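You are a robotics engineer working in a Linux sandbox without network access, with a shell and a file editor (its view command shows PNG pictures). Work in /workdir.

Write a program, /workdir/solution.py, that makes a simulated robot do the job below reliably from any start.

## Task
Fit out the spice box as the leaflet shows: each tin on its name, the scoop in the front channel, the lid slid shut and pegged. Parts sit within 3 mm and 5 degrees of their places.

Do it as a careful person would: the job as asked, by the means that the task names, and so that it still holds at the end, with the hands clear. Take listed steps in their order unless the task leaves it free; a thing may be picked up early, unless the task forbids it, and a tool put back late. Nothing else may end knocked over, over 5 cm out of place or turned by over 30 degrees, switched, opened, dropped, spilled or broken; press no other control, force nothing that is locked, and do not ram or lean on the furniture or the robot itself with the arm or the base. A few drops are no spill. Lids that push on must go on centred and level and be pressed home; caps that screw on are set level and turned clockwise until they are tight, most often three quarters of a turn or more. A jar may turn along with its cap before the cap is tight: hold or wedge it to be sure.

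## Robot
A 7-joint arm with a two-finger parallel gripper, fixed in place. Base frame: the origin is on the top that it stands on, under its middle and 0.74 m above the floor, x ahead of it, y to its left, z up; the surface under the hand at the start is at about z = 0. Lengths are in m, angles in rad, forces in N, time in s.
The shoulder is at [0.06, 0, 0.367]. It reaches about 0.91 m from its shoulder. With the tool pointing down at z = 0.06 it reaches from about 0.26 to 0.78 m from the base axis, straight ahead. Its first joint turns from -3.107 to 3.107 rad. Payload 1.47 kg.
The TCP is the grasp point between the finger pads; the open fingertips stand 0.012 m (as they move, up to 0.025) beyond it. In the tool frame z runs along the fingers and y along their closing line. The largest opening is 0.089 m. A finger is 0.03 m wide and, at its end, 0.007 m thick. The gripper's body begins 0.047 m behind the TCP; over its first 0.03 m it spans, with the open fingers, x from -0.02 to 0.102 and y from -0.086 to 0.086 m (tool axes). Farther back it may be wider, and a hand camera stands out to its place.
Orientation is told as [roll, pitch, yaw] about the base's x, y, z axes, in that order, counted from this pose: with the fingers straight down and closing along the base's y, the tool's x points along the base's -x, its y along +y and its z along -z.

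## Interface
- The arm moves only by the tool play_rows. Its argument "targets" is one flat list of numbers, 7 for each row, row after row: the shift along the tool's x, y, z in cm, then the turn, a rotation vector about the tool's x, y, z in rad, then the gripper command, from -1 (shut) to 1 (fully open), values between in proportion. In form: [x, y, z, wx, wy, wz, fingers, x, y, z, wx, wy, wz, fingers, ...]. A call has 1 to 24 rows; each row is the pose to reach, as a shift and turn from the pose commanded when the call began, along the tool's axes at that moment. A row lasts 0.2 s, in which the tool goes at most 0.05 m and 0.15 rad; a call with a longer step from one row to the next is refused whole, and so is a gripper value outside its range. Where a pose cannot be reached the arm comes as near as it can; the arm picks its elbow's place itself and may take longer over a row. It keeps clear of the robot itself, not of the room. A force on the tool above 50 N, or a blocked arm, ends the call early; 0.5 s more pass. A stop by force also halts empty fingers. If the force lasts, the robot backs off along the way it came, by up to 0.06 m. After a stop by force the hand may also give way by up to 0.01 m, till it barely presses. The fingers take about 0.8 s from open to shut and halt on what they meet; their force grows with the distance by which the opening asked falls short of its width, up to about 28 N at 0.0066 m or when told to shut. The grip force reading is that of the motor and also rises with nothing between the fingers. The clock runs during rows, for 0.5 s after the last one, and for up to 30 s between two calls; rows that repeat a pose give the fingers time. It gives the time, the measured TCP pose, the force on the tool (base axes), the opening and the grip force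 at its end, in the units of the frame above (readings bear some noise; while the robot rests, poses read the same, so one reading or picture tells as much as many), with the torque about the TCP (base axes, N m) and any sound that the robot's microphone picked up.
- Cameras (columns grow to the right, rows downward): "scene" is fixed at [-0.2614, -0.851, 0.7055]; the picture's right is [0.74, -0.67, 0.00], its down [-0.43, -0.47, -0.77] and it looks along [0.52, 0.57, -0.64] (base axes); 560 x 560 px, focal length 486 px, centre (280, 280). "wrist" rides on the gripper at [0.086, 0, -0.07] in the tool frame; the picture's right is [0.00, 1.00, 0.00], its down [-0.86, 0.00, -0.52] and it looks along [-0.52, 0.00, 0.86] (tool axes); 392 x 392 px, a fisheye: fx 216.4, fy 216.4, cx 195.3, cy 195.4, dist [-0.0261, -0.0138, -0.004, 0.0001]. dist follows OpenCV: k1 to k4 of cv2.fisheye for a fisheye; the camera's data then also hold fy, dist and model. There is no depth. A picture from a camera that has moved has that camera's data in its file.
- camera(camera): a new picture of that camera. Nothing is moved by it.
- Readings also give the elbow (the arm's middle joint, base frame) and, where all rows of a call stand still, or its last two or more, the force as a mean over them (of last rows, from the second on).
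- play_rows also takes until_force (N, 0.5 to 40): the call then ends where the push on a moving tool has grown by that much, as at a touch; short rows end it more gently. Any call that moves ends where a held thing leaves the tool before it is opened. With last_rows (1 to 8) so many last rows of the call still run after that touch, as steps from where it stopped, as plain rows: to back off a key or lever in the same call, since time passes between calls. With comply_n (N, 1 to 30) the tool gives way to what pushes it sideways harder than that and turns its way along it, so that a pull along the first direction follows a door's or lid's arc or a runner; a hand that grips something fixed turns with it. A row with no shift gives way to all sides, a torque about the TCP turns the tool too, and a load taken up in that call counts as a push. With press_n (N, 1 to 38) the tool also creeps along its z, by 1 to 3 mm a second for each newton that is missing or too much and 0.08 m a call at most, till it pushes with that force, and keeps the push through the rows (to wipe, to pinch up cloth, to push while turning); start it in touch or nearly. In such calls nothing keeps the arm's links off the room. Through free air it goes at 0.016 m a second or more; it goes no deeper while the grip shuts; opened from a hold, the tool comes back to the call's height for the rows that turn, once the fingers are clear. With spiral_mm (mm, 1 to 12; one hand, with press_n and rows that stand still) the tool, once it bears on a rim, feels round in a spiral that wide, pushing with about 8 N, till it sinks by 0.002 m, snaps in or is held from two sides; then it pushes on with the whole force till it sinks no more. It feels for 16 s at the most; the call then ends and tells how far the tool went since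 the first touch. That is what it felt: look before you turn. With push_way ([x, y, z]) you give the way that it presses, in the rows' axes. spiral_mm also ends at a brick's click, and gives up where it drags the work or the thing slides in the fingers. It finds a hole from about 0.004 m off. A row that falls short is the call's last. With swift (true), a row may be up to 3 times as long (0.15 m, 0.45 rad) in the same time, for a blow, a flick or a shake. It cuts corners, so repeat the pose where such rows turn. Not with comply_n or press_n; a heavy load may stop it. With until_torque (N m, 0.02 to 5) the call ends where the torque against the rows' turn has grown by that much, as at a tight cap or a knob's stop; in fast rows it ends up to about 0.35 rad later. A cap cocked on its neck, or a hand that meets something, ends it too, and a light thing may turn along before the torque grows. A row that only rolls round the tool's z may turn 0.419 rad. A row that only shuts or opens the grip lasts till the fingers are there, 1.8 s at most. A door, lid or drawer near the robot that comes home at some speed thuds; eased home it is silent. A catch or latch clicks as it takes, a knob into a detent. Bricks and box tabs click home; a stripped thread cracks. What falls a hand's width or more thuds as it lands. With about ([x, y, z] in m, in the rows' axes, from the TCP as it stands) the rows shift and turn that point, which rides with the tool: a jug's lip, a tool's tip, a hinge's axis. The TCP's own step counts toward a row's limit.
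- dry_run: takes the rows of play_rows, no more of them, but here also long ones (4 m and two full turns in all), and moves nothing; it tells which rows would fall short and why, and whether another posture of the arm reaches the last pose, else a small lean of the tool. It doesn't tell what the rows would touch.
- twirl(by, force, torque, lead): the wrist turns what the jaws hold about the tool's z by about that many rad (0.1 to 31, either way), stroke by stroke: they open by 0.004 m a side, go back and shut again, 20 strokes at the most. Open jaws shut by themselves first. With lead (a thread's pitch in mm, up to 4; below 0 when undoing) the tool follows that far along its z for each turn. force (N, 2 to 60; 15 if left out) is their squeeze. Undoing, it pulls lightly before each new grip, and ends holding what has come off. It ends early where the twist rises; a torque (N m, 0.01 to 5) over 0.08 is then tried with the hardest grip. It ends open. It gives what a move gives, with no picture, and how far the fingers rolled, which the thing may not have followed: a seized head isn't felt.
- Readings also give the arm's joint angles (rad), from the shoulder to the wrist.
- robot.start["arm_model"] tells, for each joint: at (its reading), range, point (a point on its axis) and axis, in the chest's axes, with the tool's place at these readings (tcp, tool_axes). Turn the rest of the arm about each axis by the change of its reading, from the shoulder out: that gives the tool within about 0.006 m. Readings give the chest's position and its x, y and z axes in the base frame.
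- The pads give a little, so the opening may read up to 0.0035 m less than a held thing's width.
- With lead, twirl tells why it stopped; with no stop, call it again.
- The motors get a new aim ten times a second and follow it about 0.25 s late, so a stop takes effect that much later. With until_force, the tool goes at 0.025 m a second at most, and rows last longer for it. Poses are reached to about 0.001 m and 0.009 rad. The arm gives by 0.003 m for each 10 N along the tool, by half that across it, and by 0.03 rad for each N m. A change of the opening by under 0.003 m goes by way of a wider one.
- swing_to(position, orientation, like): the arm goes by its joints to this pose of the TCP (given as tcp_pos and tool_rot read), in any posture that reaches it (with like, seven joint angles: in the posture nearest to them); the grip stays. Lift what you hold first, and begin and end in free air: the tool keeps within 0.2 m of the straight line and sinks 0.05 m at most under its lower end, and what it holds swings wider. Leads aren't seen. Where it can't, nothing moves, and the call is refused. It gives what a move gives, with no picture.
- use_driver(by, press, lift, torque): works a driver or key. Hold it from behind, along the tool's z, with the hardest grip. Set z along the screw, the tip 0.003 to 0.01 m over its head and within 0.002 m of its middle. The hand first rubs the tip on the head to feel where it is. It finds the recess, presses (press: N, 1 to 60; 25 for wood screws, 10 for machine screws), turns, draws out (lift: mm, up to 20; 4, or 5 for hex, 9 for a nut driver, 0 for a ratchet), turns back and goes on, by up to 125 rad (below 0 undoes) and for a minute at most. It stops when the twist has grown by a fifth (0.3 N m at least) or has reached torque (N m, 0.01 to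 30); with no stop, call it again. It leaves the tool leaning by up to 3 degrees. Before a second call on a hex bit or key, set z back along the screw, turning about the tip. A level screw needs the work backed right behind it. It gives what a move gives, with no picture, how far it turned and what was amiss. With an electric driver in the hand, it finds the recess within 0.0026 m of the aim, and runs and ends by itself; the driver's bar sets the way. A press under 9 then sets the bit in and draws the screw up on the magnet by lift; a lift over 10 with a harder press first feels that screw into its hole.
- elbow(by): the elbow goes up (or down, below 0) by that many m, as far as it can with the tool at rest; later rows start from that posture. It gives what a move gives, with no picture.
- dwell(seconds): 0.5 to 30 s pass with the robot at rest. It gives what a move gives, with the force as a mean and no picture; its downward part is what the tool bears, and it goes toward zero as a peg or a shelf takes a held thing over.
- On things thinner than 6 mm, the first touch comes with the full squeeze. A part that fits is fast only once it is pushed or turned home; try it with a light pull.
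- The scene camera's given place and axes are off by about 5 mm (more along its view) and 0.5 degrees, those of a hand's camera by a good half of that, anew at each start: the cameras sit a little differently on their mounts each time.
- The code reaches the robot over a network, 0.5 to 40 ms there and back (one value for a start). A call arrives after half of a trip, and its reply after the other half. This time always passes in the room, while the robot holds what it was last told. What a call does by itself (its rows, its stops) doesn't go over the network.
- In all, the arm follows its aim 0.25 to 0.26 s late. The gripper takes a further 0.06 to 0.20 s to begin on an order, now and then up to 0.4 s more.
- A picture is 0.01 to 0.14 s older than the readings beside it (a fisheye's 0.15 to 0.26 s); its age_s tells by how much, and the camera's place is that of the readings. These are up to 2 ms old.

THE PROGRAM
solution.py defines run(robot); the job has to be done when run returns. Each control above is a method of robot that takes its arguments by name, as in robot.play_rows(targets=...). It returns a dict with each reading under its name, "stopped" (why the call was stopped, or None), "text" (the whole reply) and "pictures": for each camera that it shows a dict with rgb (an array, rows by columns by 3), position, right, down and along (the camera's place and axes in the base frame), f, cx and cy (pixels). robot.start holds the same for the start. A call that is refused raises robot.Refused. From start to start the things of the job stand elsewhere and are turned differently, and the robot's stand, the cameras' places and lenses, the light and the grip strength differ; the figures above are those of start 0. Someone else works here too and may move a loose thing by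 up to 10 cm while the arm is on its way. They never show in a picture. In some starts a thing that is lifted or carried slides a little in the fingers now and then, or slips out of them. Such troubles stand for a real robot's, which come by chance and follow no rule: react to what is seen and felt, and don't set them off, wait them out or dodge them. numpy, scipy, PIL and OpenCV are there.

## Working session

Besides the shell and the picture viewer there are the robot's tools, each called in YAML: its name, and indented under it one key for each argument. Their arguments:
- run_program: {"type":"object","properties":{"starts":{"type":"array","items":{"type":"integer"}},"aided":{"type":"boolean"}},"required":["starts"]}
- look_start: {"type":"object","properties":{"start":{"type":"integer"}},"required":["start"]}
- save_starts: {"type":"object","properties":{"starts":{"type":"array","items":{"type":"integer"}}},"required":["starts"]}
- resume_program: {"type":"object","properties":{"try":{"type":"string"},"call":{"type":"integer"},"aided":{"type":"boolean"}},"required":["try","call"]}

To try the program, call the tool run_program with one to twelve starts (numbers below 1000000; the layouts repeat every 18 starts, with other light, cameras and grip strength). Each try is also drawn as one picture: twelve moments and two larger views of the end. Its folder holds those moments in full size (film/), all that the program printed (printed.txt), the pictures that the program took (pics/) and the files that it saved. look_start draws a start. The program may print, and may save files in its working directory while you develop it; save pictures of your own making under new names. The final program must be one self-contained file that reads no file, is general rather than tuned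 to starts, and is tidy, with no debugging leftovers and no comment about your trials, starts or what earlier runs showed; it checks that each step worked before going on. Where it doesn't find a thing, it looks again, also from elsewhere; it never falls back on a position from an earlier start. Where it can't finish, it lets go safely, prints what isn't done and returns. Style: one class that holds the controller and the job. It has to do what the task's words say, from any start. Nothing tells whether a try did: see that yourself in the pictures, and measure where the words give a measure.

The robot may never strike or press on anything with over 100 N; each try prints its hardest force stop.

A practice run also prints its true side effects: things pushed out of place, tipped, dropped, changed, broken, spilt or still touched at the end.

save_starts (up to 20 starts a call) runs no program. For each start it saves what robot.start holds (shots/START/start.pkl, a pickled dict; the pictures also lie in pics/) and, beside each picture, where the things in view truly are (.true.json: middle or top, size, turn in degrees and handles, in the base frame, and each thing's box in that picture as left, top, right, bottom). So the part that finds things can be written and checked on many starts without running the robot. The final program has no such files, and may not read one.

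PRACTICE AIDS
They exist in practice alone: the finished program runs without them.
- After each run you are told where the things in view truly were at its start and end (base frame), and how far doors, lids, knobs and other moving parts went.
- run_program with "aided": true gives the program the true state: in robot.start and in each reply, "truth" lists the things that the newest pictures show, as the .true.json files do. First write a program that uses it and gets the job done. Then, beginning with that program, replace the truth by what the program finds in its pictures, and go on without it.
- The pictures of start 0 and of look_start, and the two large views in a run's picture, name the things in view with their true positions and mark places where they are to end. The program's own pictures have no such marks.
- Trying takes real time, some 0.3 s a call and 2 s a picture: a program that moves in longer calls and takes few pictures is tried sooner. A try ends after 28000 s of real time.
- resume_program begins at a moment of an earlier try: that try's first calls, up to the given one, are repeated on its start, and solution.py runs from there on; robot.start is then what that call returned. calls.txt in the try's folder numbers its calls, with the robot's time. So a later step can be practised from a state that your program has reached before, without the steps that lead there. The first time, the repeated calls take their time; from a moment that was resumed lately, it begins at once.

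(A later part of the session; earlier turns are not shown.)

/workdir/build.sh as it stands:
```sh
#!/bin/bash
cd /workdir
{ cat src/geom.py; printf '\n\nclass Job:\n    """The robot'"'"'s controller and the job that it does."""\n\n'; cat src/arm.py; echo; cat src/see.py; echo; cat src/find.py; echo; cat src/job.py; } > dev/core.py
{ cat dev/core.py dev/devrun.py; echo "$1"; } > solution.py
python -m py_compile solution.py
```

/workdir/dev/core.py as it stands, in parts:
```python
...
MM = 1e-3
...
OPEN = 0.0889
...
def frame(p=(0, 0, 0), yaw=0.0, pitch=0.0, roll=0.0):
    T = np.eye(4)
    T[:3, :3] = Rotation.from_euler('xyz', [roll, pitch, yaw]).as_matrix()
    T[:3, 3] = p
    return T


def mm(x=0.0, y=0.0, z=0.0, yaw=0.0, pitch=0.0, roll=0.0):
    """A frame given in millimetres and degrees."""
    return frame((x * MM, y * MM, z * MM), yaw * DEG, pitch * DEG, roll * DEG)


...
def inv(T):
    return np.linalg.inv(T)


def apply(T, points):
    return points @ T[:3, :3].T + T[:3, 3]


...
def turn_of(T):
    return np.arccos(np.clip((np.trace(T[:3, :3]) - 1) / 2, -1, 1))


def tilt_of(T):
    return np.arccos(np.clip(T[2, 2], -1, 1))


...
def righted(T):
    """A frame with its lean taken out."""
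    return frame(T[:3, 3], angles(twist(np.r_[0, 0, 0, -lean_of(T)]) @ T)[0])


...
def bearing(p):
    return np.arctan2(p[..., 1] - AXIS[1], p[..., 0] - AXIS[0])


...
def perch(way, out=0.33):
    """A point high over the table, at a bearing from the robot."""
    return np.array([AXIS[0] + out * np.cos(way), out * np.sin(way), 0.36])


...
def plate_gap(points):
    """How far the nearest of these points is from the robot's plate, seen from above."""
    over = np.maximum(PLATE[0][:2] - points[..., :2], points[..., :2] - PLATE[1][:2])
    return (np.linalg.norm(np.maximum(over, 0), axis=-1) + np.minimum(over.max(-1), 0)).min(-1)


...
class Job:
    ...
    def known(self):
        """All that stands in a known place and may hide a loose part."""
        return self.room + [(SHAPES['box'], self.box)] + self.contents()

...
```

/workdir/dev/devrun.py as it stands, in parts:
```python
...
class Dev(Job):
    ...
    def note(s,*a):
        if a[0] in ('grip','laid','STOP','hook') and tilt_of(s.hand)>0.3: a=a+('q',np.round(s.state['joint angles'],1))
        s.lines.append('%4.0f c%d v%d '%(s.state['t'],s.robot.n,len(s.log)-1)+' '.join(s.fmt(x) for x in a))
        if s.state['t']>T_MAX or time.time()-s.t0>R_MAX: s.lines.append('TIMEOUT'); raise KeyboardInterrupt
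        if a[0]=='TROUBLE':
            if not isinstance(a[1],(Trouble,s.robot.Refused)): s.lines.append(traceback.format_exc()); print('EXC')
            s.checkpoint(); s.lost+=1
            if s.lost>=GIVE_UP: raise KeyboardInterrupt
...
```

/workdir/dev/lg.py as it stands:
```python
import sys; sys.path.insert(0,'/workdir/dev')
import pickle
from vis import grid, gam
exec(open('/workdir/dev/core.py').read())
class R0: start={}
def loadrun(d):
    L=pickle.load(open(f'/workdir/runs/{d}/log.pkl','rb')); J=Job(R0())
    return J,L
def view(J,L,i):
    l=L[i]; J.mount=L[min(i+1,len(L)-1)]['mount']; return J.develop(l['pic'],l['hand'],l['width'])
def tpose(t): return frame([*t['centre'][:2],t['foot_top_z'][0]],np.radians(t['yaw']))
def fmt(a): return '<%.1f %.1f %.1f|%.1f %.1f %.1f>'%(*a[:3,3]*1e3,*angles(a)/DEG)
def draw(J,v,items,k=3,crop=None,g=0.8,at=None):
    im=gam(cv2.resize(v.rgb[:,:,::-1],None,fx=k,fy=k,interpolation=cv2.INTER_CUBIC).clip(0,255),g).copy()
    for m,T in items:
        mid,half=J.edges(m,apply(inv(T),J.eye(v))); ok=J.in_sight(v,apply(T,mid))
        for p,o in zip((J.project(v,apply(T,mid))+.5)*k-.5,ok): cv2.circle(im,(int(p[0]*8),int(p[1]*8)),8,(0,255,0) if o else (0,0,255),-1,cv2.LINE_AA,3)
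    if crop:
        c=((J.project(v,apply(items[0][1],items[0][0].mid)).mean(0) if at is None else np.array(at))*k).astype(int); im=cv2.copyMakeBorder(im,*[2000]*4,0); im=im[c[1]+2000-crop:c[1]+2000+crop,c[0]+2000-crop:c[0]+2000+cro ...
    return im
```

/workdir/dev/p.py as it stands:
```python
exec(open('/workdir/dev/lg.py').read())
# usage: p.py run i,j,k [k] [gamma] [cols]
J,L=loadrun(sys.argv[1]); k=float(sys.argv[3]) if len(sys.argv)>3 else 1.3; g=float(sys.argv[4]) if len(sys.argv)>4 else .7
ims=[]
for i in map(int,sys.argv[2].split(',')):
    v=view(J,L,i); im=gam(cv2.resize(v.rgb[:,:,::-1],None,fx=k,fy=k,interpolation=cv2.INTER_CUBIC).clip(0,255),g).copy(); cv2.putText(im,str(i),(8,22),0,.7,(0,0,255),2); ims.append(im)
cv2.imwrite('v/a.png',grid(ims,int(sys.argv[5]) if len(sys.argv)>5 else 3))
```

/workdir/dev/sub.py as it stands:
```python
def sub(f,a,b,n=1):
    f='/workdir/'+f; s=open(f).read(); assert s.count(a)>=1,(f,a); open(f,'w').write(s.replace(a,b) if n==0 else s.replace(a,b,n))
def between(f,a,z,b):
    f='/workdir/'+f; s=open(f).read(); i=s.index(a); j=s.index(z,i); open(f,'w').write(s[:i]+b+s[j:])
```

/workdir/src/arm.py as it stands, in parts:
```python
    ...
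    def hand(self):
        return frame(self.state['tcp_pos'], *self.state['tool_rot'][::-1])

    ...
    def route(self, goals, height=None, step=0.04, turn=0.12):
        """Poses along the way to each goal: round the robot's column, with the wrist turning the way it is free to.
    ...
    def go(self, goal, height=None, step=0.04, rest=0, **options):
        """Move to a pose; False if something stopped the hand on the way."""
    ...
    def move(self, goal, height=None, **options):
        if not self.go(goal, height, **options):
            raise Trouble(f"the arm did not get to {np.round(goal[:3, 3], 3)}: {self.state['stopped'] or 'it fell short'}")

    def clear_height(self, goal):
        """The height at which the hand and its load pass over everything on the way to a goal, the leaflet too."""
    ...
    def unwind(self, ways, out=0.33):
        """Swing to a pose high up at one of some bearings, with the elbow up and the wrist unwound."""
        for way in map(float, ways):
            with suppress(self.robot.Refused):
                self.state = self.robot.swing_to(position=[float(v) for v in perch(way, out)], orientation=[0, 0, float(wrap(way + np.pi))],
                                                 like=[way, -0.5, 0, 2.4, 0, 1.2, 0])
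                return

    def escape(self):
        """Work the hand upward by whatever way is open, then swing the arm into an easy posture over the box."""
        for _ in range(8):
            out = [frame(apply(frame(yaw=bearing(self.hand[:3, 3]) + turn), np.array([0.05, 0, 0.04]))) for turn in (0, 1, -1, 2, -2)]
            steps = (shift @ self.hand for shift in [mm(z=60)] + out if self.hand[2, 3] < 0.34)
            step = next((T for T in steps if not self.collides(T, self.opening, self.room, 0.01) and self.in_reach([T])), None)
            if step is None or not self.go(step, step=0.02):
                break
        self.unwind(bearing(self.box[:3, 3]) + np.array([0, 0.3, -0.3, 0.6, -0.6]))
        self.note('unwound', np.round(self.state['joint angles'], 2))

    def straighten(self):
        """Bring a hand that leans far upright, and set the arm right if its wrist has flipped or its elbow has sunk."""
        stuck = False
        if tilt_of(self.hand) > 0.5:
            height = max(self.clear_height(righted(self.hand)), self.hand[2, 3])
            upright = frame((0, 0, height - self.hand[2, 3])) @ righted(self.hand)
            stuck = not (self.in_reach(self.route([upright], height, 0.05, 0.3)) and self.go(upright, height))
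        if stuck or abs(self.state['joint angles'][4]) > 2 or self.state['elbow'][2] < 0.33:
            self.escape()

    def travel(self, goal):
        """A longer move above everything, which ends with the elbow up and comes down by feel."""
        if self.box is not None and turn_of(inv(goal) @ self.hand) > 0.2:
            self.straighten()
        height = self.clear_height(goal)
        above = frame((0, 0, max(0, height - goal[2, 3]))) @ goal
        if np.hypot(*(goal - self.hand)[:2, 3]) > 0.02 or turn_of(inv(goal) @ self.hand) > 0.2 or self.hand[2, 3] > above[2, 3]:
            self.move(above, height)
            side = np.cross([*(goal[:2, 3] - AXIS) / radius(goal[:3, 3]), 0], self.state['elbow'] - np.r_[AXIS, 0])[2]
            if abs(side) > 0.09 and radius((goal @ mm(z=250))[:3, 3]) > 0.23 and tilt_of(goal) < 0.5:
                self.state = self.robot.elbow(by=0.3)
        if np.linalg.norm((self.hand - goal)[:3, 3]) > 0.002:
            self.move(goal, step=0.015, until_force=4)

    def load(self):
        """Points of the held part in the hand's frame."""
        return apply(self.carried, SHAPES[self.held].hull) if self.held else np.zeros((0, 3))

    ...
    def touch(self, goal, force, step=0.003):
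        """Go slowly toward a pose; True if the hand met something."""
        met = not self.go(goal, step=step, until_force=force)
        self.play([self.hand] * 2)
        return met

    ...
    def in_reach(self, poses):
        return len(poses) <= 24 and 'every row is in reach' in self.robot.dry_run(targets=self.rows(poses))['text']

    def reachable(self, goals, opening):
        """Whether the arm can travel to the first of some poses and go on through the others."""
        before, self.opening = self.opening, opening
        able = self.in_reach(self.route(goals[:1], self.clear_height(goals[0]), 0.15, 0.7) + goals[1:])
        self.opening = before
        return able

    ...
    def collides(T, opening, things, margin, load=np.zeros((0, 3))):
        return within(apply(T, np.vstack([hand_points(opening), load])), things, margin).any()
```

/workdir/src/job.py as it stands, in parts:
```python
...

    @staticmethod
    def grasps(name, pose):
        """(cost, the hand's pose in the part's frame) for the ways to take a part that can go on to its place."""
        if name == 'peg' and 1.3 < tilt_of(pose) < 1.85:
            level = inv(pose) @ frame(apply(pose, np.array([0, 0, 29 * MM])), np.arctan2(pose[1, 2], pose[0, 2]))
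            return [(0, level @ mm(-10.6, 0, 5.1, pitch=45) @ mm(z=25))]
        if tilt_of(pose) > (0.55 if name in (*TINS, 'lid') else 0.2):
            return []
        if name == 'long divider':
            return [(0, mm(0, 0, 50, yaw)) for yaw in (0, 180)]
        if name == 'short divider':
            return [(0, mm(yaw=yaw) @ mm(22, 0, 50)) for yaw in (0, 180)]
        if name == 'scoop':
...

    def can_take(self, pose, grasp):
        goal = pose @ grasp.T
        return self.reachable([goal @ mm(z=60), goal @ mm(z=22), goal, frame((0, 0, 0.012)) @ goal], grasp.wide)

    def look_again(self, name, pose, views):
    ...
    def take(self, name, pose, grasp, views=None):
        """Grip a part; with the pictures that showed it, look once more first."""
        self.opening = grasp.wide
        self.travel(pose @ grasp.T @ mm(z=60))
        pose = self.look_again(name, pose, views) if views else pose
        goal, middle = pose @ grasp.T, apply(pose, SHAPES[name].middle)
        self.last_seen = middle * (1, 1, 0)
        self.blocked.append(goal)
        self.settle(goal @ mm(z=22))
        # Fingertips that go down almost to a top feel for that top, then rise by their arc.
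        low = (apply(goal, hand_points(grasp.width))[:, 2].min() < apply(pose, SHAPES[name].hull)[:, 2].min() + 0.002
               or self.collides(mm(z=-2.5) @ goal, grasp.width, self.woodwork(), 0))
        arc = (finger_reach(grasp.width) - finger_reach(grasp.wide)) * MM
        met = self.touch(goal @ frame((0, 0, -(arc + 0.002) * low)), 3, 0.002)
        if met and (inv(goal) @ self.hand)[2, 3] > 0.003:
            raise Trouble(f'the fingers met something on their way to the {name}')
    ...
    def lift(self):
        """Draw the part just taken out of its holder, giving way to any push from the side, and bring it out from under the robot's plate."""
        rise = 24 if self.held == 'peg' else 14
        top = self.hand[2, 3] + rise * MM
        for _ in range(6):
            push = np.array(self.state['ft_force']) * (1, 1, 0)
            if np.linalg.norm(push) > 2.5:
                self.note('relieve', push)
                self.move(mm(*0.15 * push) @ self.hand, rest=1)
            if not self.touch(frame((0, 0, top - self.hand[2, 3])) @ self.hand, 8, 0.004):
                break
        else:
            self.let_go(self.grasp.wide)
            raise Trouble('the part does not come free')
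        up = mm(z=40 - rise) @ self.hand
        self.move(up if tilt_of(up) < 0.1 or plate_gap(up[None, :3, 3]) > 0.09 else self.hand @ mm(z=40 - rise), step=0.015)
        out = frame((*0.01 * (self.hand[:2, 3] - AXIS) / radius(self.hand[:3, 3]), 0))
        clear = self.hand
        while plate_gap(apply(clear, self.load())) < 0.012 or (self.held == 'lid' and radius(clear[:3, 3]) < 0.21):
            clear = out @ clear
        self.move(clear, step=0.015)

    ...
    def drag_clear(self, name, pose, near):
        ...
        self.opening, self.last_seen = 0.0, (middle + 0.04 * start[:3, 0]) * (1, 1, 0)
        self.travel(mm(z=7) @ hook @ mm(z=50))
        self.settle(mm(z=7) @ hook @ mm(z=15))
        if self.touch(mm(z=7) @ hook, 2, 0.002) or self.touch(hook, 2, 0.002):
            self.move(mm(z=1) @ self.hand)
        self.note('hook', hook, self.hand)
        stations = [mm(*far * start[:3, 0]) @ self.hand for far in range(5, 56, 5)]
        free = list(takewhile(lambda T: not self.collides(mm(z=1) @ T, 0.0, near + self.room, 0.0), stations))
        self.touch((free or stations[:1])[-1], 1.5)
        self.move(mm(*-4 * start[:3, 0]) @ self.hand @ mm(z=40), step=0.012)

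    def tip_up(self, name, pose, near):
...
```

resume_program:
  try: "059_start103"
  call: 636

```text
start 103: the program ran to its end; ended at 841 s after 19 calls; force stops 0; side effects: sp lid is still touched; picture: runs/062_start103/film.png
truly, at the start (base frame, m): spice box middle [0.328, 0.28, 0.035], turned -86.0 degrees; long divider middle [0.408, 0.005, 0.032], turned -93.0 degrees; short divider middle [0.471, 0.072, 0.032], turned -93.0 degrees; short divider middle [0.464, -0.068, 0.032], turned -93.0 degrees; turmeric tin middle [0.304, 0.541, 0.033], turned -78.0 degrees; chilli tin middle [0.384, 0.435, 0.033], turned -29.0 degrees; cumin tin middle [0.31, 0.639, 0.033], turned 100.0 degrees; kokum tin middle [0.389, 0.534, 0.033], turned -105.0 degrees; salt tin middle [0.298, 0.459, 0.033], turned -69.0 degrees; coriander tin middle [0.395, 0.616, 0.033], turned -114.0 degrees; spice scoop middle [0.219, 0.547, 0.022], turned -94.0 degrees; sliding lid middle [0.272, 0.036, 0.024], turned -93.0 degrees; lid peg middle [0.258, -0.098, 0.029], turned -93.0 degrees; spice box leaflet middle [0.594, 0.441, 0.133], turned -87.0 degrees; tin board middle [0.314, 0.54, 0.008], turned -94.0 degrees; divider board middle [0.343, 0.008, 0.016], turned -93.0 degrees
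truly, at the end (base frame, m): spice box middle [0.327, 0.279, 0.035], turned -86.0 degrees; long divider middle [0.344, 0.284, 0.032], turned -86.0 degrees; short divider middle [0.343, 0.312, 0.032], turned -176.0 degrees; short divider middle [0.347, 0.255, 0.032], turned 4.0 degrees; turmeric tin middle [0.369, 0.342, 0.033], turned -85.0 degrees; chilli tin middle [0.372, 0.285, 0.033], turned -86.0 degrees; cumin tin middle [0.377, 0.228, 0.033], turned -86.0 degrees; kokum tin middle [0.312, 0.338, 0.033], turned -85.0 degrees; salt tin middle [0.315, 0.283, 0.033], turned -86.0 degrees; coriander tin middle [0.32, 0.224, 0.033], turned -85.0 degrees; spice scoop middle [0.27, 0.279, 0.044], turned -86.0 degrees; sliding lid middle [0.272, 0.036, 0.041], turned -89.0 degrees; lid peg middle [0.258, -0.098, 0.029], turned -93.0 degrees; divider board middle [0.343, 0.008, 0.016], turned -93.0 degrees
0 0.01 would fall short: row 2, 3, 4 (row 2: the arm would meet the robot's body; short by 0.029 m and 0.0 rad; anoth
0 0.02 would fall short: row 2 (row 2: the arm would meet the robot's body; short by 0.028 m and 0.0 rad; another pos
0 0.04 would fall short: row 2 (row 2: the arm would meet the robot's body; short by 0.023 m and 0.0 rad; another pos
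1 0.01 would fall short: row 2, 3, 4 (row 2: the arm would meet the robot's body; short by 0.029 m and 0.0 rad; anoth
1 0.02 would fall short: row 2, 3, 4 (row 2: the arm would meet the robot's body; short by 0.028 m and 0.0 rad; anoth
1 0.04 would fall short: row 2 (row 2: the arm would meet the robot's body; short by 0.026 m and 0.0 rad; another pos
-1 0.01 would fall short: row 2, 3, 4 (row 2: the arm would meet the robot's body; short by 0.03 m and 0.0 rad; anothe
-1 0.02 would fall short: row 2, 3, 4 (row 2: the arm would meet the robot's body; short by 0.029 m and 0.0 rad; anoth
-1 0.04 would fall short: row 2 (row 2: the arm would meet the robot's body; short by 0.028 m and 0.0 rad; another pos
1.6 0.01 would fall short: row 2, 3, 4 (row 2: the arm would meet the robot's body; short by 0.03 m and 0.0 rad; anothe
1.6 0.02 would fall short: row 2, 3, 4 (row 2: the arm would meet the robot's body; short by 0.029 m and 0.0 rad; anoth
1.6 0.04 would fall short: row 2, 3, 4 (row 2: the arm would meet the robot's body; short by 0.029 m and 0.0 rad; anoth
-1.6 0.01 would fall short: row 2, 3, 4 (row 2: the arm would meet the robot's body; short by 0.03 m and 0.0 rad; anothe
-1.6 0.02 would fall short: row 2, 3, 4 (row 2: the arm would meet the robot's body; short by 0.03 m and 0.0 rad; anothe
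-1.6 0.04 would fall short: row 2, 3, 4 (row 2: the arm would meet the robot's body; short by 0.03 m and 0.0 rad; anothe
down up would fall short: row 2, 3, 4 (row 2: the arm would meet the robot's body; short by 0.017 m and 0.0 rad; anoth
down diag 0.5 would fall short: row 3, 4 (row 3: the arm would meet the robot's body; short by 0.015 m and 0.0 rad; another 
down diag 1 would fall short: row 3 (row 3: the arm would meet the robot's body; short by 0.018 m and 0.0 rad; another pos
down diag 2 every row is in reach
```

```bash
cd /workdir; grep -n "scoop" src/geom.py | cut -c1-220; grep -n "def pinches" -A42 src/geom.py; grep -n "PADS" src/geom.py; for d in runs/*_start{0,18,36,54,72,90}; do [ -f $d/notes.txt ] && { echo $d; grep -E "scoop|hook" $d/notes.txt | grep -v -E "guess|spot|inspect|near|UNREACH" | cut -c1-130 | head -12; }; done 2>/dev/null | tail -60
```

```text
1:"""Fit out the spice box: dividers, tins, scoop, sliding lid and peg."""
215:def scoop_shape():
216:    """The scoop is shiny: a face that is seen aslant mirrors what the scoop lies on."""
236:    'scoop': scoop_shape(),
264:        'scoop': (0.026, 0.012, 0.0152), 'lid': (0.040, 0.021, 0.036), 'peg': (0.026, 0.014, 0.024),
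273:         ('scoop', mm(-3.5, -57.5, 38)), ('lid', mm(2.3, 0, 58.1)), ('peg', mm(87.5, 0, 43.1))]
276:KINDS = {'long divider': 'divider', 'short divider': 'divider', 'scoop': 'scoop', 'lid': 'lid', 'peg': 'peg', **dict.fromkeys(TINS, 'tin')}
279:         'scoop': [(0, 0), (0, 90), (0, -90), (0, 180)], 'peg': [(0, 0), (90, 0), (180, 0)]}
282:         'scoop': [(p, r) for p in (-22, 22) for r in (0, -90, 90, 180)], 'peg': [(30, 0), (60, 0)]}
308:    if kind == 'scoop':
327:    elif kind == 'scoop':
292:def pinches(name, pose):
293-    """(cost, frame, width, twists) for each place where a part can be held as it lies.
294-
295-    The frame lies midway between the pads, its y along their closing line. By the twists
296-    (degrees) that line may be off about x, for the pads to square the part as they shut.
297-    """
298-    kind = KINDS[name]
299-    if kind == 'divider':
300-        end, notches = DIVIDERS[name][0] / 2, DIVIDERS[name][1]
301-        xs = [side * x for x in ((0, 14) if end > 60 else (16,)) + (end - 26, end - 14) for side in (-1, 1)]
302-        yaw, pitch, roll = angles(pose)
303-        flat, steep = abs(np.sin(roll)), abs(np.cos(roll))
304-        lower_edge = inv(pose) @ frame(apply(pose, SHAPES[name].middle), yaw, pitch) @ mm(z=2.4 * flat - 22 * steep)
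305-        return ([(abs(x) / 100, mm(x, 0, z), 0.0048, (0,)) for x in set(xs) for z in (10, 22, 34)]
306-                + [(0.5 + abs(x) / 40, lower_edge @ mm(x), round(0.044 * flat + 0.0048 * steep, 4), (0,))
307-                   for x in (0, -12, 12, -18, 18, -32, 32, -42, 42) if flat > 0.78 and abs(pitch) < 1 and min(abs(x - n) for n in notches) > 11])
308-    if kind == 'scoop':
309-        return [(abs(x + 11) / 20, mm(x, 0, 6, roll=roll), 0.012, (0, -14, 14, -24, 24))
310-                for x in (-40, -25, -11, 2) for roll in (0, 90)]
311-    rounds = {'tin': [(0, 19, 0.047), (0, 12, 0.047), (0.6, 41, 0.014), (1.2, 44.5, 0.014)], 'lid': [(0, 21, 0.021)], 'peg': [(0, 24, 0.014), (0, 30, 0.014)]}
312-    lengthwise = [(1.5, mm(z=18, roll=90), 0.036, (0,))] * (kind == 'peg')
313-    return [(cost, mm(z=z, yaw=yaw), width, (0,)) for cost, z, width in rounds[kind] for yaw in range(0, 180, 15)] + lengthwise
314-
315-
316-@cache
317-def landings(name):
318-    """The costs and the poses of the ways to let a part go on the table; a cost tells the work that is left after it.
319-
320-    A divider that stands on end leans on a wall of the box, which is taken to begin at x = 0.
321-    """
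322-    kind = KINDS[name]
323-    if kind == 'divider':
324-        ways = [(0, laid(name, 0, 0))] + [(10, laid(name, 0, side * roll)) for roll in (70, 90, 110, 180) for side in (-1, 1)]
325-        lean = 7 if name == 'long divider' else 12
326-        ways += [(4, mm(-2.5 - 69 * np.tan(lean * DEG), 0, 0.5, pitch=lean) @ mm(yaw=yaw) @ laid(name, pitch, 0)) for pitch in (-90, 90) for yaw in (-90, 90)]
327-    elif kind == 'scoop':
328-        rolls = {0: 0, 20: 0.4, 40: 1, 90: 6, 105: 6.5, 115: 7, 180: 13}
329-        ways = [(cost + pitch / 25, laid(name, pitch, sign * roll)) for roll, cost in rolls.items() for sign in (-1, 1) for pitch in (0, 10, 20)]
330-    else:
331-        tilts = {'tin': {0: 0, 12: 0.3, 24: 0.6, 36: 1.2, 75: 6.5, 90: 6, 105: 6.5, 136: 12}, 'lid': {0: 0},
332-                 'peg': {60: 1, 75: 0.4, 90: 0, 105: 0.4, 120: 1}}[kind]
333-        ways = [(cost, laid(name, tilt, 0) @ mm(yaw=yaw)) for tilt, cost in tilts.items() for yaw in range(0, 360 if tilt else 1, 15)]
334-    return tuple(map(np.array, zip(*ways)))
267:FIRM_PADS = [(0, 0, 11), (0.3, 0, 7), (0.6, 0, 4), (0.9, 0, 2.6), (0.6, 8, 7), (0.6, -8, 7), (1.2, 12, 3), (1.2, -12, 3)]
268:SLIGHT_PADS = [(1.8, 0, 1.4)] + [(cost, side * aside, depth) for side in (-1, 1) for cost, aside, depth in
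runs/017_start0
runs/019_start0
 617 c502 v49 rough scoop <174.2 -3.9 21.9|87.6 0.5 53.3>
 623 c505 v50 TROUBLE the scoop is no longer where it was seen
 635 c544 v51 rough scoop <179.0 3.3 39.6|93.7 -0.2 51.9>
 648 c552 v52 TROUBLE the fingers met something on their way to the scoop
 658 c615 v53 rough scoop <180.5 -12.3 40.7|93.5 -0.4 50.5>
 671 c622 v54 TROUBLE the fingers met something on their way to the scoop
runs/021_start0
runs/022_start0
 620 c603 v0 TROUBLE found no way to take the scoop
 639 c760 v1 TROUBLE found no way to take the scoop
 659 c915 v2 TROUBLE found no way to take the scoop
runs/023_start0
 620 c452 v0 TROUBLE found no way to take the scoop
 642 c466 v1 TROUBLE found no way to take the scoop
runs/024_start0
 619 c451 v0 TROUBLE found no way to take the scoop
runs/025_start0
runs/026_start0
 620 c452 v0 TROUBLE found no way to take the scoop
runs/027_start0
 966 c934 v24 TROUBLE the scoop could not be turned the right way up
1064 c1011 v29 grip scoop 0.0001 <-0.0 -0.5 0.9|0.5 0.0 -0.2> False
1064 c1011 v29 TROUBLE the fingers did not close on the scoop
runs/029_start0
 642 c461 v0 hook <157.4 -23.2 47.6|180.0 -42.0 0.0> <165.5 -23.4 57.1|-179.8 -42.0 0.1>
 703 c486 v4 hook <156.2 -22.6 47.6|180.0 -42.0 0.0> <164.3 -22.4 57.6|179.8 -42.2 0.3>
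 732 c502 v8 TROUBLE found no way to take the scoop
 799 c522 v9 hook <157.1 -22.5 47.6|180.0 -42.0 0.0> <165.2 -21.9 57.4|-179.9 -42.2 -0.2>
 829 c539 v13 TROUBLE found no way to take the scoop
runs/030_start0
 650 c467 v0 hook <157.1 -22.2 47.6|180.0 -42.0 0.0> <156.9 -23.4 47.7|179.9 -41.8 0.1>
 704 c557 v4 hook <191.6 -19.3 41.0|180.0 -15.0 0.0> <191.1 -19.8 39.7|179.9 -14.9 0.0>
 734 c574 v8 take scoop 0.1 <262.3 7.0 38.5|90.6 0.0 0.0>
 763 c589 v9 grip scoop 0.012 <-0.1 0.4 0.2|0.0 0.1 -0.2> False
 779 c600 v10 down scoop <-0.0 -0.7 1.2|-0.0 -0.0 -0.1>
 790 c612 v11 seated scoop 0.68 0.67 <10.1 2.3 -0.0|-1.3 0.0 0.0>
 808 c624 v12 seated scoop 0.65 0.74 <-12.0 -0.1 0.1|-0.2 0.0 0.0>
 827 c636 v13 seated scoop 0.72 0.74 <2.6 0.3 0.1|-0.7 0.0 0.0>
runs/038_start36
 282 c163 v24 hook <316.8 -289.4 81.4|-160.0 -15.0 0.0> <317.0 -289.4 81.1|-160.0 -14.9 0.0>
 341 c186 v28 hook <330.3 -328.2 78.6|180.0 0.0 0.0> <330.6 -328.5 78.6|179.9 0.1 0.3>
 816 c506 v60 hook <160.4 -24.3 54.0|180.0 -36.0 0.0> <160.8 -24.0 56.6|-179.7 -36.1 -0.3> q [-0.1  0.2 -0.1  2.9 -0.1  0.6 -0. ]
 887 c534 v64 hook <160.2 -22.9 54.0|180.0 -36.0 0.0> <159.7 -23.0 53.0|-179.7 -35.8 -0.5> q [-0.2  0.2  0.1  2.9 -0.2  0.6  0. ]
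 942 c564 v68 grip scoop 0.012 <-0.4 0.4 0.2|-0.0 0.2 0.0> True q [-0.4  0.2  0.2  3.  -0.3  0.4  1.7]
 996 c594 v72 take scoop 0.1 <216.1 228.2 28.5|161.0 0.0 0.0>
1027 c604 v73 grip scoop 0.0121 <-0.2 0.5 1.2|0.2 0.0 0.0> False
1043 c613 v74 down scoop <-0.5 -0.4 -0.0|0.3 0.3 0.1>
1050 c621 v75 seated scoop 0.52 0.74 <0.0 2.2 0.0|-1.2 0.0 0.0>
1066 c633 v76 seated scoop 0.52 0.74 <0.4 0.2 -0.0|-0.4 0.0 0.0>
runs/043_start54
```

```bash
cd /workdir; python dev/p.py 060_start108 63,64,65,66,82,96 1.3 0.7 3
```

```text
Traceback (most recent call last):
  File "/workdir/dev/p.py", line 3, in <module>
    J,L=loadrun(sys.argv[1]); k=float(sys.argv[3]) if len(sys.argv)>3 else 1.3; g=float(sys.argv[4]) if len(sys.argv)>4 else .7
        ~~~~~~~^^^^^^^^^^^^^
  File "<string>", line 7, in loadrun
  File "<string>", line 399, in __init__
AttributeError: 'R0' object has no attribute 'Refused'
```

View /workdir/v/a.png

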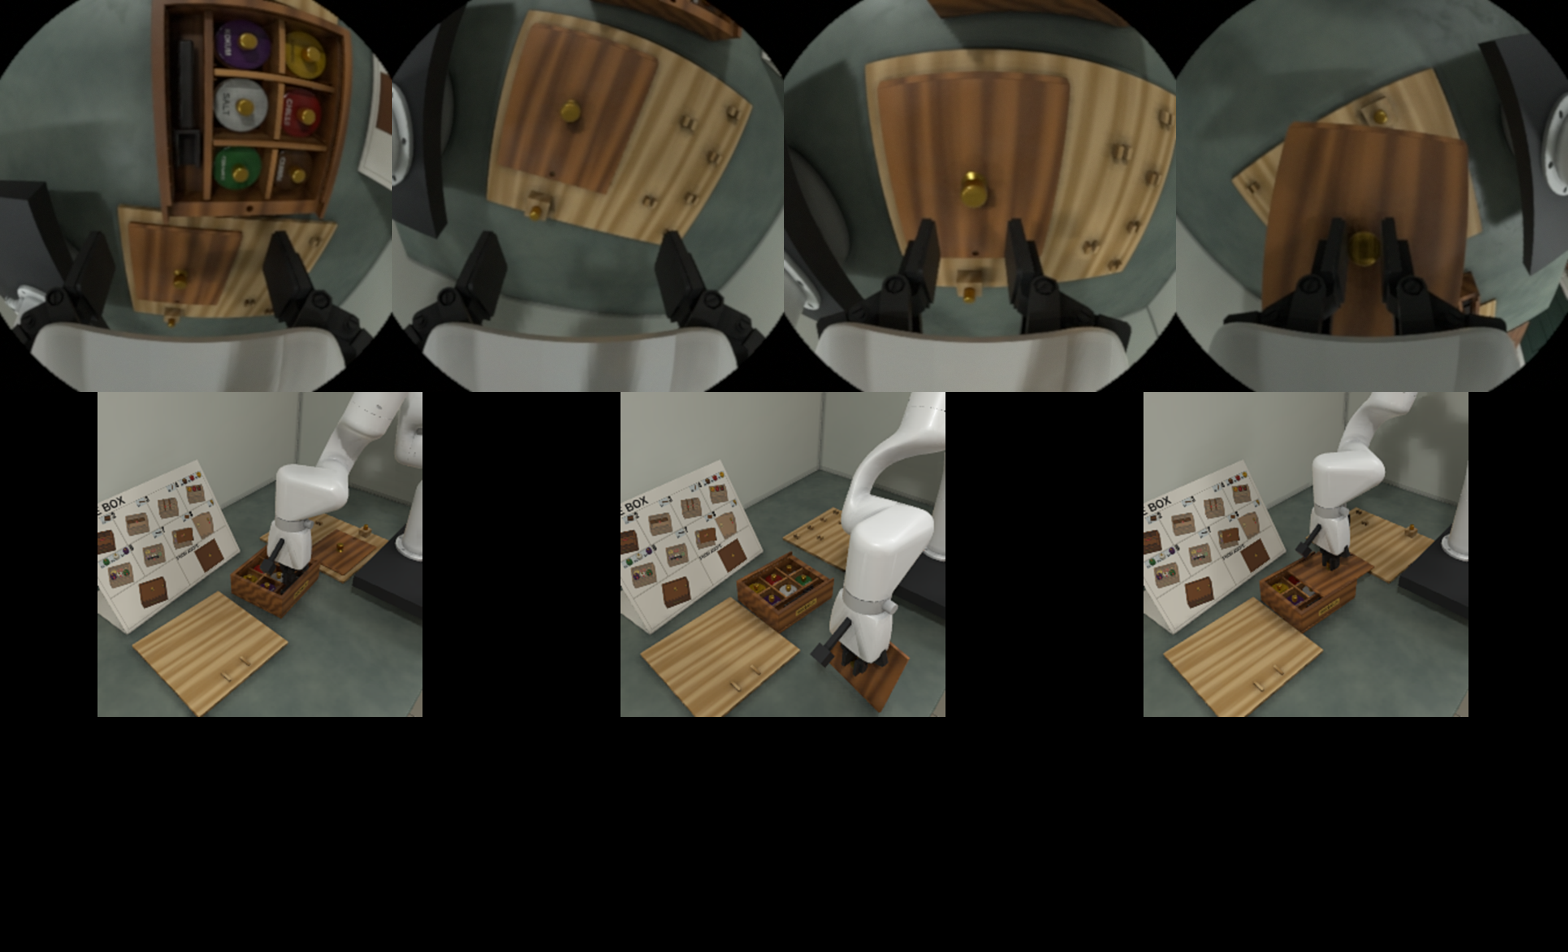

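```bash
cd /workdir; cat dev/lg.py; sed -i 's/^class R0:/class R0:\n    class Refused(Exception): pass/' dev/lg.py; grep -n "class R0" -A3 dev/lg.py; sed -n 213,232p src/geom.py; grep -n "^CLIPS" -A3 src/geom.py
```

```text
import sys; sys.path.insert(0,'/workdir/dev')
import pickle
from vis import grid, gam
exec(open('/workdir/dev/core.py').read())
class R0: start={}
def loadrun(d):
    L=pickle.load(open(f'/workdir/runs/{d}/log.pkl','rb')); J=Job(R0())
    return J,L
def view(J,L,i):
    l=L[i]; J.mount=L[min(i+1,len(L)-1)]['mount']; return J.develop(l['pic'],l['hand'],l['width'])
def tpose(t): return frame([*t['centre'][:2],t['foot_top_z'][0]],np.radians(t['yaw']))
def fmt(a): return '<%.1f %.1f %.1f|%.1f %.1f %.1f>'%(*a[:3,3]*1e3,*angles(a)/DEG)
def draw(J,v,items,k=3,crop=None,g=0.8,at=None):
    im=gam(cv2.resize(v.rgb[:,:,::-1],None,fx=k,fy=k,interpolation=cv2.INTER_CUBIC).clip(0,255),g).copy()
    for m,T in items:
        mid,half=J.edges(m,apply(inv(T),J.eye(v))); ok=J.in_sight(v,apply(T,mid))
        for p,o in zip((J.project(v,apply(T,mid))+.5)*k-.5,ok): cv2.circle(im,(int(p[0]*8),int(p[1]*8)),8,(0,255,0) if o else (0,0,255),-1,cv2.LINE_AA,3)
    if crop:
        c=((J.project(v,apply(items[0][1],items[0][0].mid)).mean(0) if at is None else np.array(at))*k).astype(int); im=cv2.copyMakeBorder(im,*[2000]*4,0); im=im[c[1]+2000-crop:c[1]+2000+crop,c[0]+2000-crop:c[0]+2000+crop]
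    return im
5:class R0:
6-    class Refused(Exception): pass start={}
7-def loadrun(d):
8-    L=pickle.load(open(f'/workdir/runs/{d}/log.pkl','rb')); J=Job(R0())


def scoop_shape():
    """The scoop is shiny: a face that is seen aslant mirrors what the scoop lies on."""
    faces = [((0, 0, up), outline(-54.5, 19, -5.4, 5.4, 6 + 5.5 * up)[:3] + outline(20, 54.5, -10.3, 10.3, 6 + 6 * up)[:2]
              + [((20, 6.5 * side, 6 + 6 * up), (20, 10 * side, 6 + 6 * up)) for side in (-1, 1)]
              + [((55, -7, 0.8), (55, 7, 0.8))]) for up in (-1, 1)]
    faces += [((0, 0, 1), outline(23.4, 48, -7.9, 7.9, 12)[:3])]
    faces += [((0, side, 0), [((x0, y * side, z), (x1, y * side, z)) for x0, x1, y in ((-52, 17, 5.5), (22, 53, 10.4)) for z in (0.4, 11.6)]
               + [((x, y * side, 2), (x, y * side, 10)) for x, y in ((-54.5, 5.5), (54.5, 10.4))]) for side in (-1, 1)]
    return shape(faces=faces, step=6,
                 blocks=[((-54, -5.1, 1), (20, 5.1, 11)), ((20.5, -10, 0.4), (54.5, 10, 1.4)),
                         ((20.5, -10, 0.4), (54.2, -9, 11.6)), ((20.5, 9, 0.4), (54.2, 10, 11.6))],
                 inside=[(lattice(range(-48, 20, 12), (0,), (7,)), 'black table white'),
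                         (np.r_[lattice((26, 37, 49), (-6, 0, 6), (7,)), lattice(range(-48, 20, 12), (0,), (7,))], 'black')],
                 outside=[(np.r_[lattice(range(-48, 10, 14), (-14, 14), (7,)), lattice((28, 46), (-20, 20), (7,))], 'black'),
                          (lattice((-64, 64), (0,), (7,)), 'black')])


SHAPES = {
255:CLIPS = {name: shape(blocks=[((x - 6.5, -9, 0), (x + 6.5, 9, 13)) for x in (-at, at)]) for name, at in zip(DIVIDERS, (60, 35))}
256-WALL = shape(blocks=[((-20, -2000, 0), (500, 2000, 800))])
257-GROOVE = shape(blocks=[((-86.6, y, 58), (95, y, 64.5)) for y in (-71.6, 71.6)])
258-SOLID_BOX = slab(95.5, 80.5, 69)
```

```bash
cd /workdir; sed -i 's/    class Refused(Exception): pass start={}/    Refused=KeyError; start={}/' dev/lg.py; rm v/a.png; python dev/p.py 060_start108 63,64,65,66,82,96 1.3 0.6 3 && echo ok; grep -n "def levels" -A14 src/*.py | cut -d- -f3- ; grep -n "def study" -A26 src/find.py| cut -d- -f2-;  grep -n "def find(" -A45 src/find.py| cut -d- -f2-
```

```text
ok
src/find.py:191:    def levels(self, name, point, reach):
        """The heights in mm of the flat tops that a part may rest on within reach of a point."""
        boxed = (np.abs(local(self.box, point)[:2]) < np.array([0.095, 0.08]) + reach).all()
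        off = min([(np.abs(local(T, point)[:2]) - board.blocks[0, 1, :2]).max() for board, T in self.boards] or [0])
        return (([16, 10] if name == 'scoop' else [10]) * int(boxed or off < reach + 0.06) + [0] * int(off > -reach - 0.02)
                + {'scoop': [38], 'lid': [58.1, 69], 'peg': [63.1]}.get(name, []) * int(boxed))

    def mark(self, name, T, views):
        """How well the pictures bear a part's pose out; 0 for a pose inside the table, the box or a part that is fitted already."""
        model, inner = SHAPES[name], apply(inv(self.box) @ T, SHAPES[name].middle)
        if apply(T, model.hull)[:, 2].min() < -0.003 or within(apply(T, model.spots[0][0]), self.known(), 0.0005).mean() > 0.25:
            return 0.0
        if name == 'peg' and (np.abs(inner[:2]) < (0.093, 0.078)).all() and (inner[2] < 0.06 or np.hypot(*inner[:2]) < 0.02):
            return 0.0
        edges, paints = self.support(model, T, views, self.known())
328:    def study(self, name, point):
        """The mark, the pose and three pictures of a part that lies in any way near a point."""
        rise = 0.04 * (name == 'lid') + max(0, point[2] - 0.04)
        views = [self.look_at(point, bearing(point) + turn * DEG, z + rise, slant) for turn, z, slant in ((180, 0.17, 3), (130, 0.14, 27), (230, 0.14, 27))]
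        mark, T = self.inspect(name, views, point)
        return mark, self.notches_right(name, T, views) if name in DIVIDERS else T, views

    def leads(self, name):
        """Lists of points near which a part may lie in any way: where it was last, then all over the table."""
        middle = SHAPES[name].middle
        if self.last_seen is not None:
            point, self.last_seen = self.last_seen, None
            wide = self.look_at(point, angles(self.hand)[0], 0.24, 5)
            self.track_box(wide)
            points = [apply(T, middle) for T in self.guesses(name, [wide], [point], 0.17, 2, True)]
            yield points + [point] if points and np.linalg.norm((points[0] - point)[:2]) < 0.04 else [point] + points
        for out in (0.33, 0.4):
            views = self.survey(out)
            self.find_box(views)
            self.take_stock(views)
            yield [apply(T, middle) for T in self.guesses(name, self.overview, [np.array([0.25, 0, 0])], 0.66, 4, True)]

    def find(self, name):
        """A loose part's pose and the close pictures that show it."""
        model, doubtful = SHAPES[name], []
        if self.standing is not None:
            point = apply(self.standing, model.middle)
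350:    def find(self, name):
        """A loose part's pose and the close pictures that show it."""
        model, doubtful = SHAPES[name], []
        if self.standing is not None:
            point = apply(self.standing, model.middle)
            views = [self.look_at(point, bearing(point) + turn * DEG, 0.17, 25) for turn in (130, 230)]
            self.track_box(views[1])
            T = self.fit(model, self.standing, views, (2, 2, 1, 2, 2, 2), self.known(), frame(point), (5, 3, 2, 1.5))
            self.note('standing', self.support(model, T, views, self.known()), T)
            if self.support(model, T, views, self.known())[0] > 0.55:
                return T, views
            self.standing = None
        if self.last_seen is None:
            # The tins' knobs look much like the peg, so it is sought in new pictures.
            for guess in self.guesses(name, self.view_boards() if name == 'peg' else self.overview, [T[:3, 3] for _, T in self.boards], 0.3, 2, False):
                mark, T, views = self.glance(name, guess)
                if mark > 0.45:
                    return T, views
                doubtful.append(apply(T, model.middle))
        for points in chain([doubtful], self.leads(name)):
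            found = [(0,)]
            for point in points:
                found.append(self.study(name, point))
                if found[-1][0] > 0.5:
                    break
            if max(map(first, found)) > 0.36:
                return max(found, key=first)[1:]
        raise Trouble(f'the {name} was not found')
```

View /workdir/v/a.png

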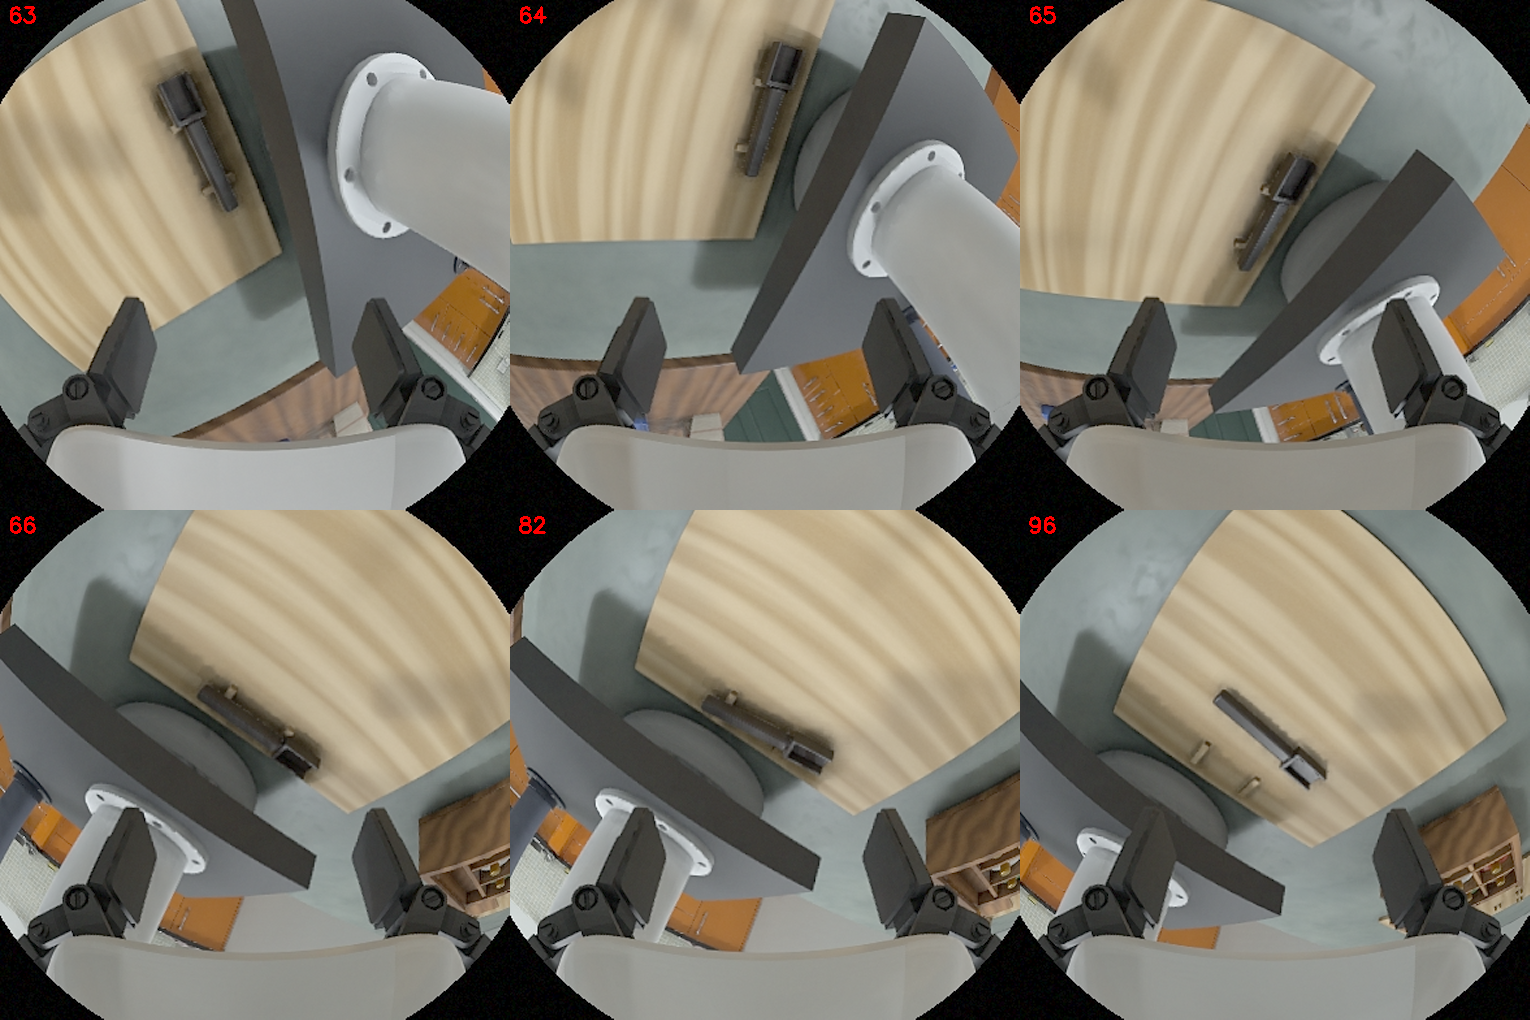

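```bash
cd /workdir; python - <<'E'
exec(open('/workdir/dev/sub.py').read())
between('src/arm.py','    def escape(self):','    def travel(self, goal):','''    def escape(self):
        """Work the hand upward by whatever way is open, then swing the arm into an easy posture."""
        for _ in range(10):
            way, things = bearing(self.hand[:3, 3]), self.room + (self.boards + self.clips + self.known()) * (self.box is not None)
            shifts = [mm(z=60)] + [frame(apply(frame(yaw=way + turn), MM * np.array([out, 0, up])))
                                   for out, up in ((50, 40), (80, 30), (50, 0)) for turn in (0, 1, -1, 2, -2)]
            steps = (shift @ self.hand for shift in shifts if self.hand[2, 3] < 0.34)
            step = next((T for T in steps if not self.collides(T, self.opening, self.room, 0.01)
                         and not self.collides(T, self.opening, things, 0, self.load()) and self.in_reach([T])), None)
            if step is None or not self.go(step, step=0.02, **({'until_force': 6} if self.hand[2, 3] < 0.13 else {})):
                break
        ways = np.clip(bearing(self.hand[:3, 3]), -1, 1) + np.array([0, 0.3, -0.3, 0.6, -0.6])
        self.unwind([way for way in ways if not self.collides(frame(perch(way), way + np.pi), OPEN, self.room, 0.1)] + [bearing(self.box[:3, 3])])
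        self.note('unwound', np.round(self.state['joint angles'], 2))

    def straighten(self):
        """Bring a hand that leans far upright, and set the arm right if its shoulder or wrist has flipped or its elbow has sunk."""
        stuck = False
        if tilt_of(self.hand) > 0.5:
            height = max(self.clear_height(righted(self.hand)), self.hand[2, 3])
            upright = frame((0, 0, height - self.hand[2, 3])) @ righted(self.hand)
            stuck = not (self.in_reach(self.route([upright], height, 0.05, 0.3)) and self.go(upright, height))
        joints = np.abs(self.state['joint angles'])
        if stuck or joints[2] > 1.5 and not self.held or joints[4] > 2 or self.state['elbow'][2] < 0.33:
            self.escape()

''')
sub('src/arm.py',"if self.box is not None and turn_of(inv(goal) @ self.hand) > 0.2:","if self.box is not None and (turn_of(inv(goal) @ self.hand) > 0.2 or np.hypot(*(goal - self.hand)[:2, 3]) > 0.1):")
sub('src/job.py','''    def can_take(self, pose, grasp):
        goal = pose @ grasp.T
        return self.reachable([goal @ mm(z=60), goal @ mm(z=22), goal, frame((0, 0, 0.012)) @ goal], grasp.wide)
''','''    @staticmethod
    def raised(T, rise):
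        """A pose of the hand that is higher by some mm; beside the robot's plate a leaning hand draws back along itself."""
        up = mm(z=rise) @ T
        return up if tilt_of(T) < 0.1 or plate_gap(up[None, :3, 3]) > 0.09 else T @ mm(z=rise)

    def down_and_up(self, goal):
        return [goal @ mm(z=60), goal @ mm(z=22), goal, mm(z=14) @ goal, self.raised(mm(z=14) @ goal, 26)]

    def can_take(self, pose, grasp):
        return self.reachable(self.down_and_up(pose @ grasp.T), grasp.wide)
''')
sub('src/job.py','''        self.travel(pose @ grasp.T @ mm(z=60))
        pose = self.look_again''','''        self.travel(pose @ grasp.T @ mm(z=60))
        if not self.in_reach(self.down_and_up(pose @ grasp.T)):
            self.escape()
            self.travel(pose @ grasp.T @ mm(z=60))
        pose = self.look_again''')
sub('src/job.py','''        up = mm(z=40 - rise) @ self.hand
        self.move(up if tilt_of(up) < 0.1 or plate_gap(up[None, :3, 3]) > 0.09 else self.hand @ mm(z=40 - rise), step=0.015)
''','''        self.move(self.raised(self.hand, 40 - rise), step=0.015)
''')
sub('src/job.py','''        self.touch((free or stations[:1])[-1], 1.5)
''','''        self.touch((free or stations[:1])[-1], 1.5)
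        self.note('dragged', len(free), self.hand, self.state['ft_force'])
''')
E
grep -n "def known" -A4 src/*.py | cut -d- -f3-; grep -n "def woodwork" -A5 src/*.py| cut -d- -f3-; grep -n "POINT" runs/060_start108/notes.txt | tr '\n' ';'; ./build.sh "GIVE_UP=3; STOP_AT=10; T_MAX=1150; RESUME=('060_start108',489)"
```

```text
src/find.py:183:    def known(self):
        """All that stands in a known place and may hide a loose part."""
        return self.room + [(SHAPES['box'], self.box)] + self.contents()

    def woodwork(self):
src/find.py:187:    def woodwork(self):
        """The box, the mouth of its groove and the parts in it."""
        return [(SHAPES['box'], self.box), (GROOVE, self.box)] + self.contents()

    def levels(self, name, point, reach):
        """The heights in mm of the flat tops that a part may rest on within reach of a point."""
1:  77 c46 v12 POINT 0;15: 157 c102 v16 POINT 1;27: 225 c150 v20 POINT 2;40: 288 c195 v24 POINT 3;51: 346 c238 v28 POINT 4;62: 397 c278 v32 POINT 5;73: 455 c316 v36 POINT 6;81: 483 c337 v38 POINT 6;101: 600 c414 v54 POINT 7;112: 656 c454 v58 POINT 8;123: 710 c489 v62 POINT 9;140: 870 c564 v73 POINT 9;571:1286 c978 v107 POINT 9;583:1373 c1040 v116 POINT 10;611:1496 c1135 v128 POINT 11;
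```

resume_program:
  try: "060_start108"
  call: 489
  aided: true

```text
start 108: the program ran to its end; ended at 1154 s after 226 calls; force stops 0; side effects: none; picture: runs/063_start108/film.png
truly, at the start (base frame, m): spice box middle [0.28, -0.307, 0.035], turned -90.0 degrees; long divider middle [0.301, -0.572, 0.032], turned -90.0 degrees; short divider middle [0.361, -0.502, 0.032], turned -90.0 degrees; short divider middle [0.36, -0.642, 0.032], turned -90.0 degrees; turmeric tin middle [0.25, -0.016, 0.033], turned -70.0 degrees; chilli tin middle [0.341, -0.092, 0.033], turned -88.0 degrees; cumin tin middle [0.244, 0.066, 0.033], turned -79.0 degrees; kokum tin middle [0.335, -0.01, 0.033], turned -97.0 degrees; salt tin middle [0.248, -0.112, 0.033], turned -107.0 degrees; coriander tin middle [0.329, 0.072, 0.033], turned -106.0 degrees; spice scoop middle [0.165, -0.022, 0.022], turned -86.0 degrees; sliding lid middle [0.164, -0.547, 0.024], turned -90.0 degrees; lid peg middle [0.155, -0.681, 0.029], turned -90.0 degrees; divider board middle [0.236, -0.572, 0.016], turned -90.0 degrees
truly, at the end (base frame, m): spice box middle [0.281, -0.307, 0.035], turned -90.0 degrees; long divider middle [0.298, -0.303, 0.032], turned -90.0 degrees; short divider middle [0.297, -0.332, 0.032], turned 0.0 degrees; short divider middle [0.297, -0.274, 0.032], turned 0.0 degrees; turmeric tin middle [0.325, -0.246, 0.033], turned -88.0 degrees; chilli tin middle [0.325, -0.304, 0.033], turned -90.0 degrees; cumin tin middle [0.326, -0.36, 0.033], turned -89.0 degrees; kokum tin middle [0.27, -0.246, 0.033], turned -93.0 degrees; salt tin middle [0.269, -0.304, 0.033], turned -90.0 degrees; coriander tin middle [0.27, -0.36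, 0.033], turned -90.0 degrees; spice scoop middle [0.225, -0.303, 0.044], turned -90.0 degrees; sliding lid middle [0.164, -0.547, 0.024], turned -90.0 degrees; lid peg middle [0.155, -0.681, 0.029], turned -90.0 degrees; spice box leaflet middle [0.566, -0.187, 0.133], turned -94.0 degrees; tin board middle [0.26, -0.015, 0.008], turned -86.0 degrees
fitted 9
```

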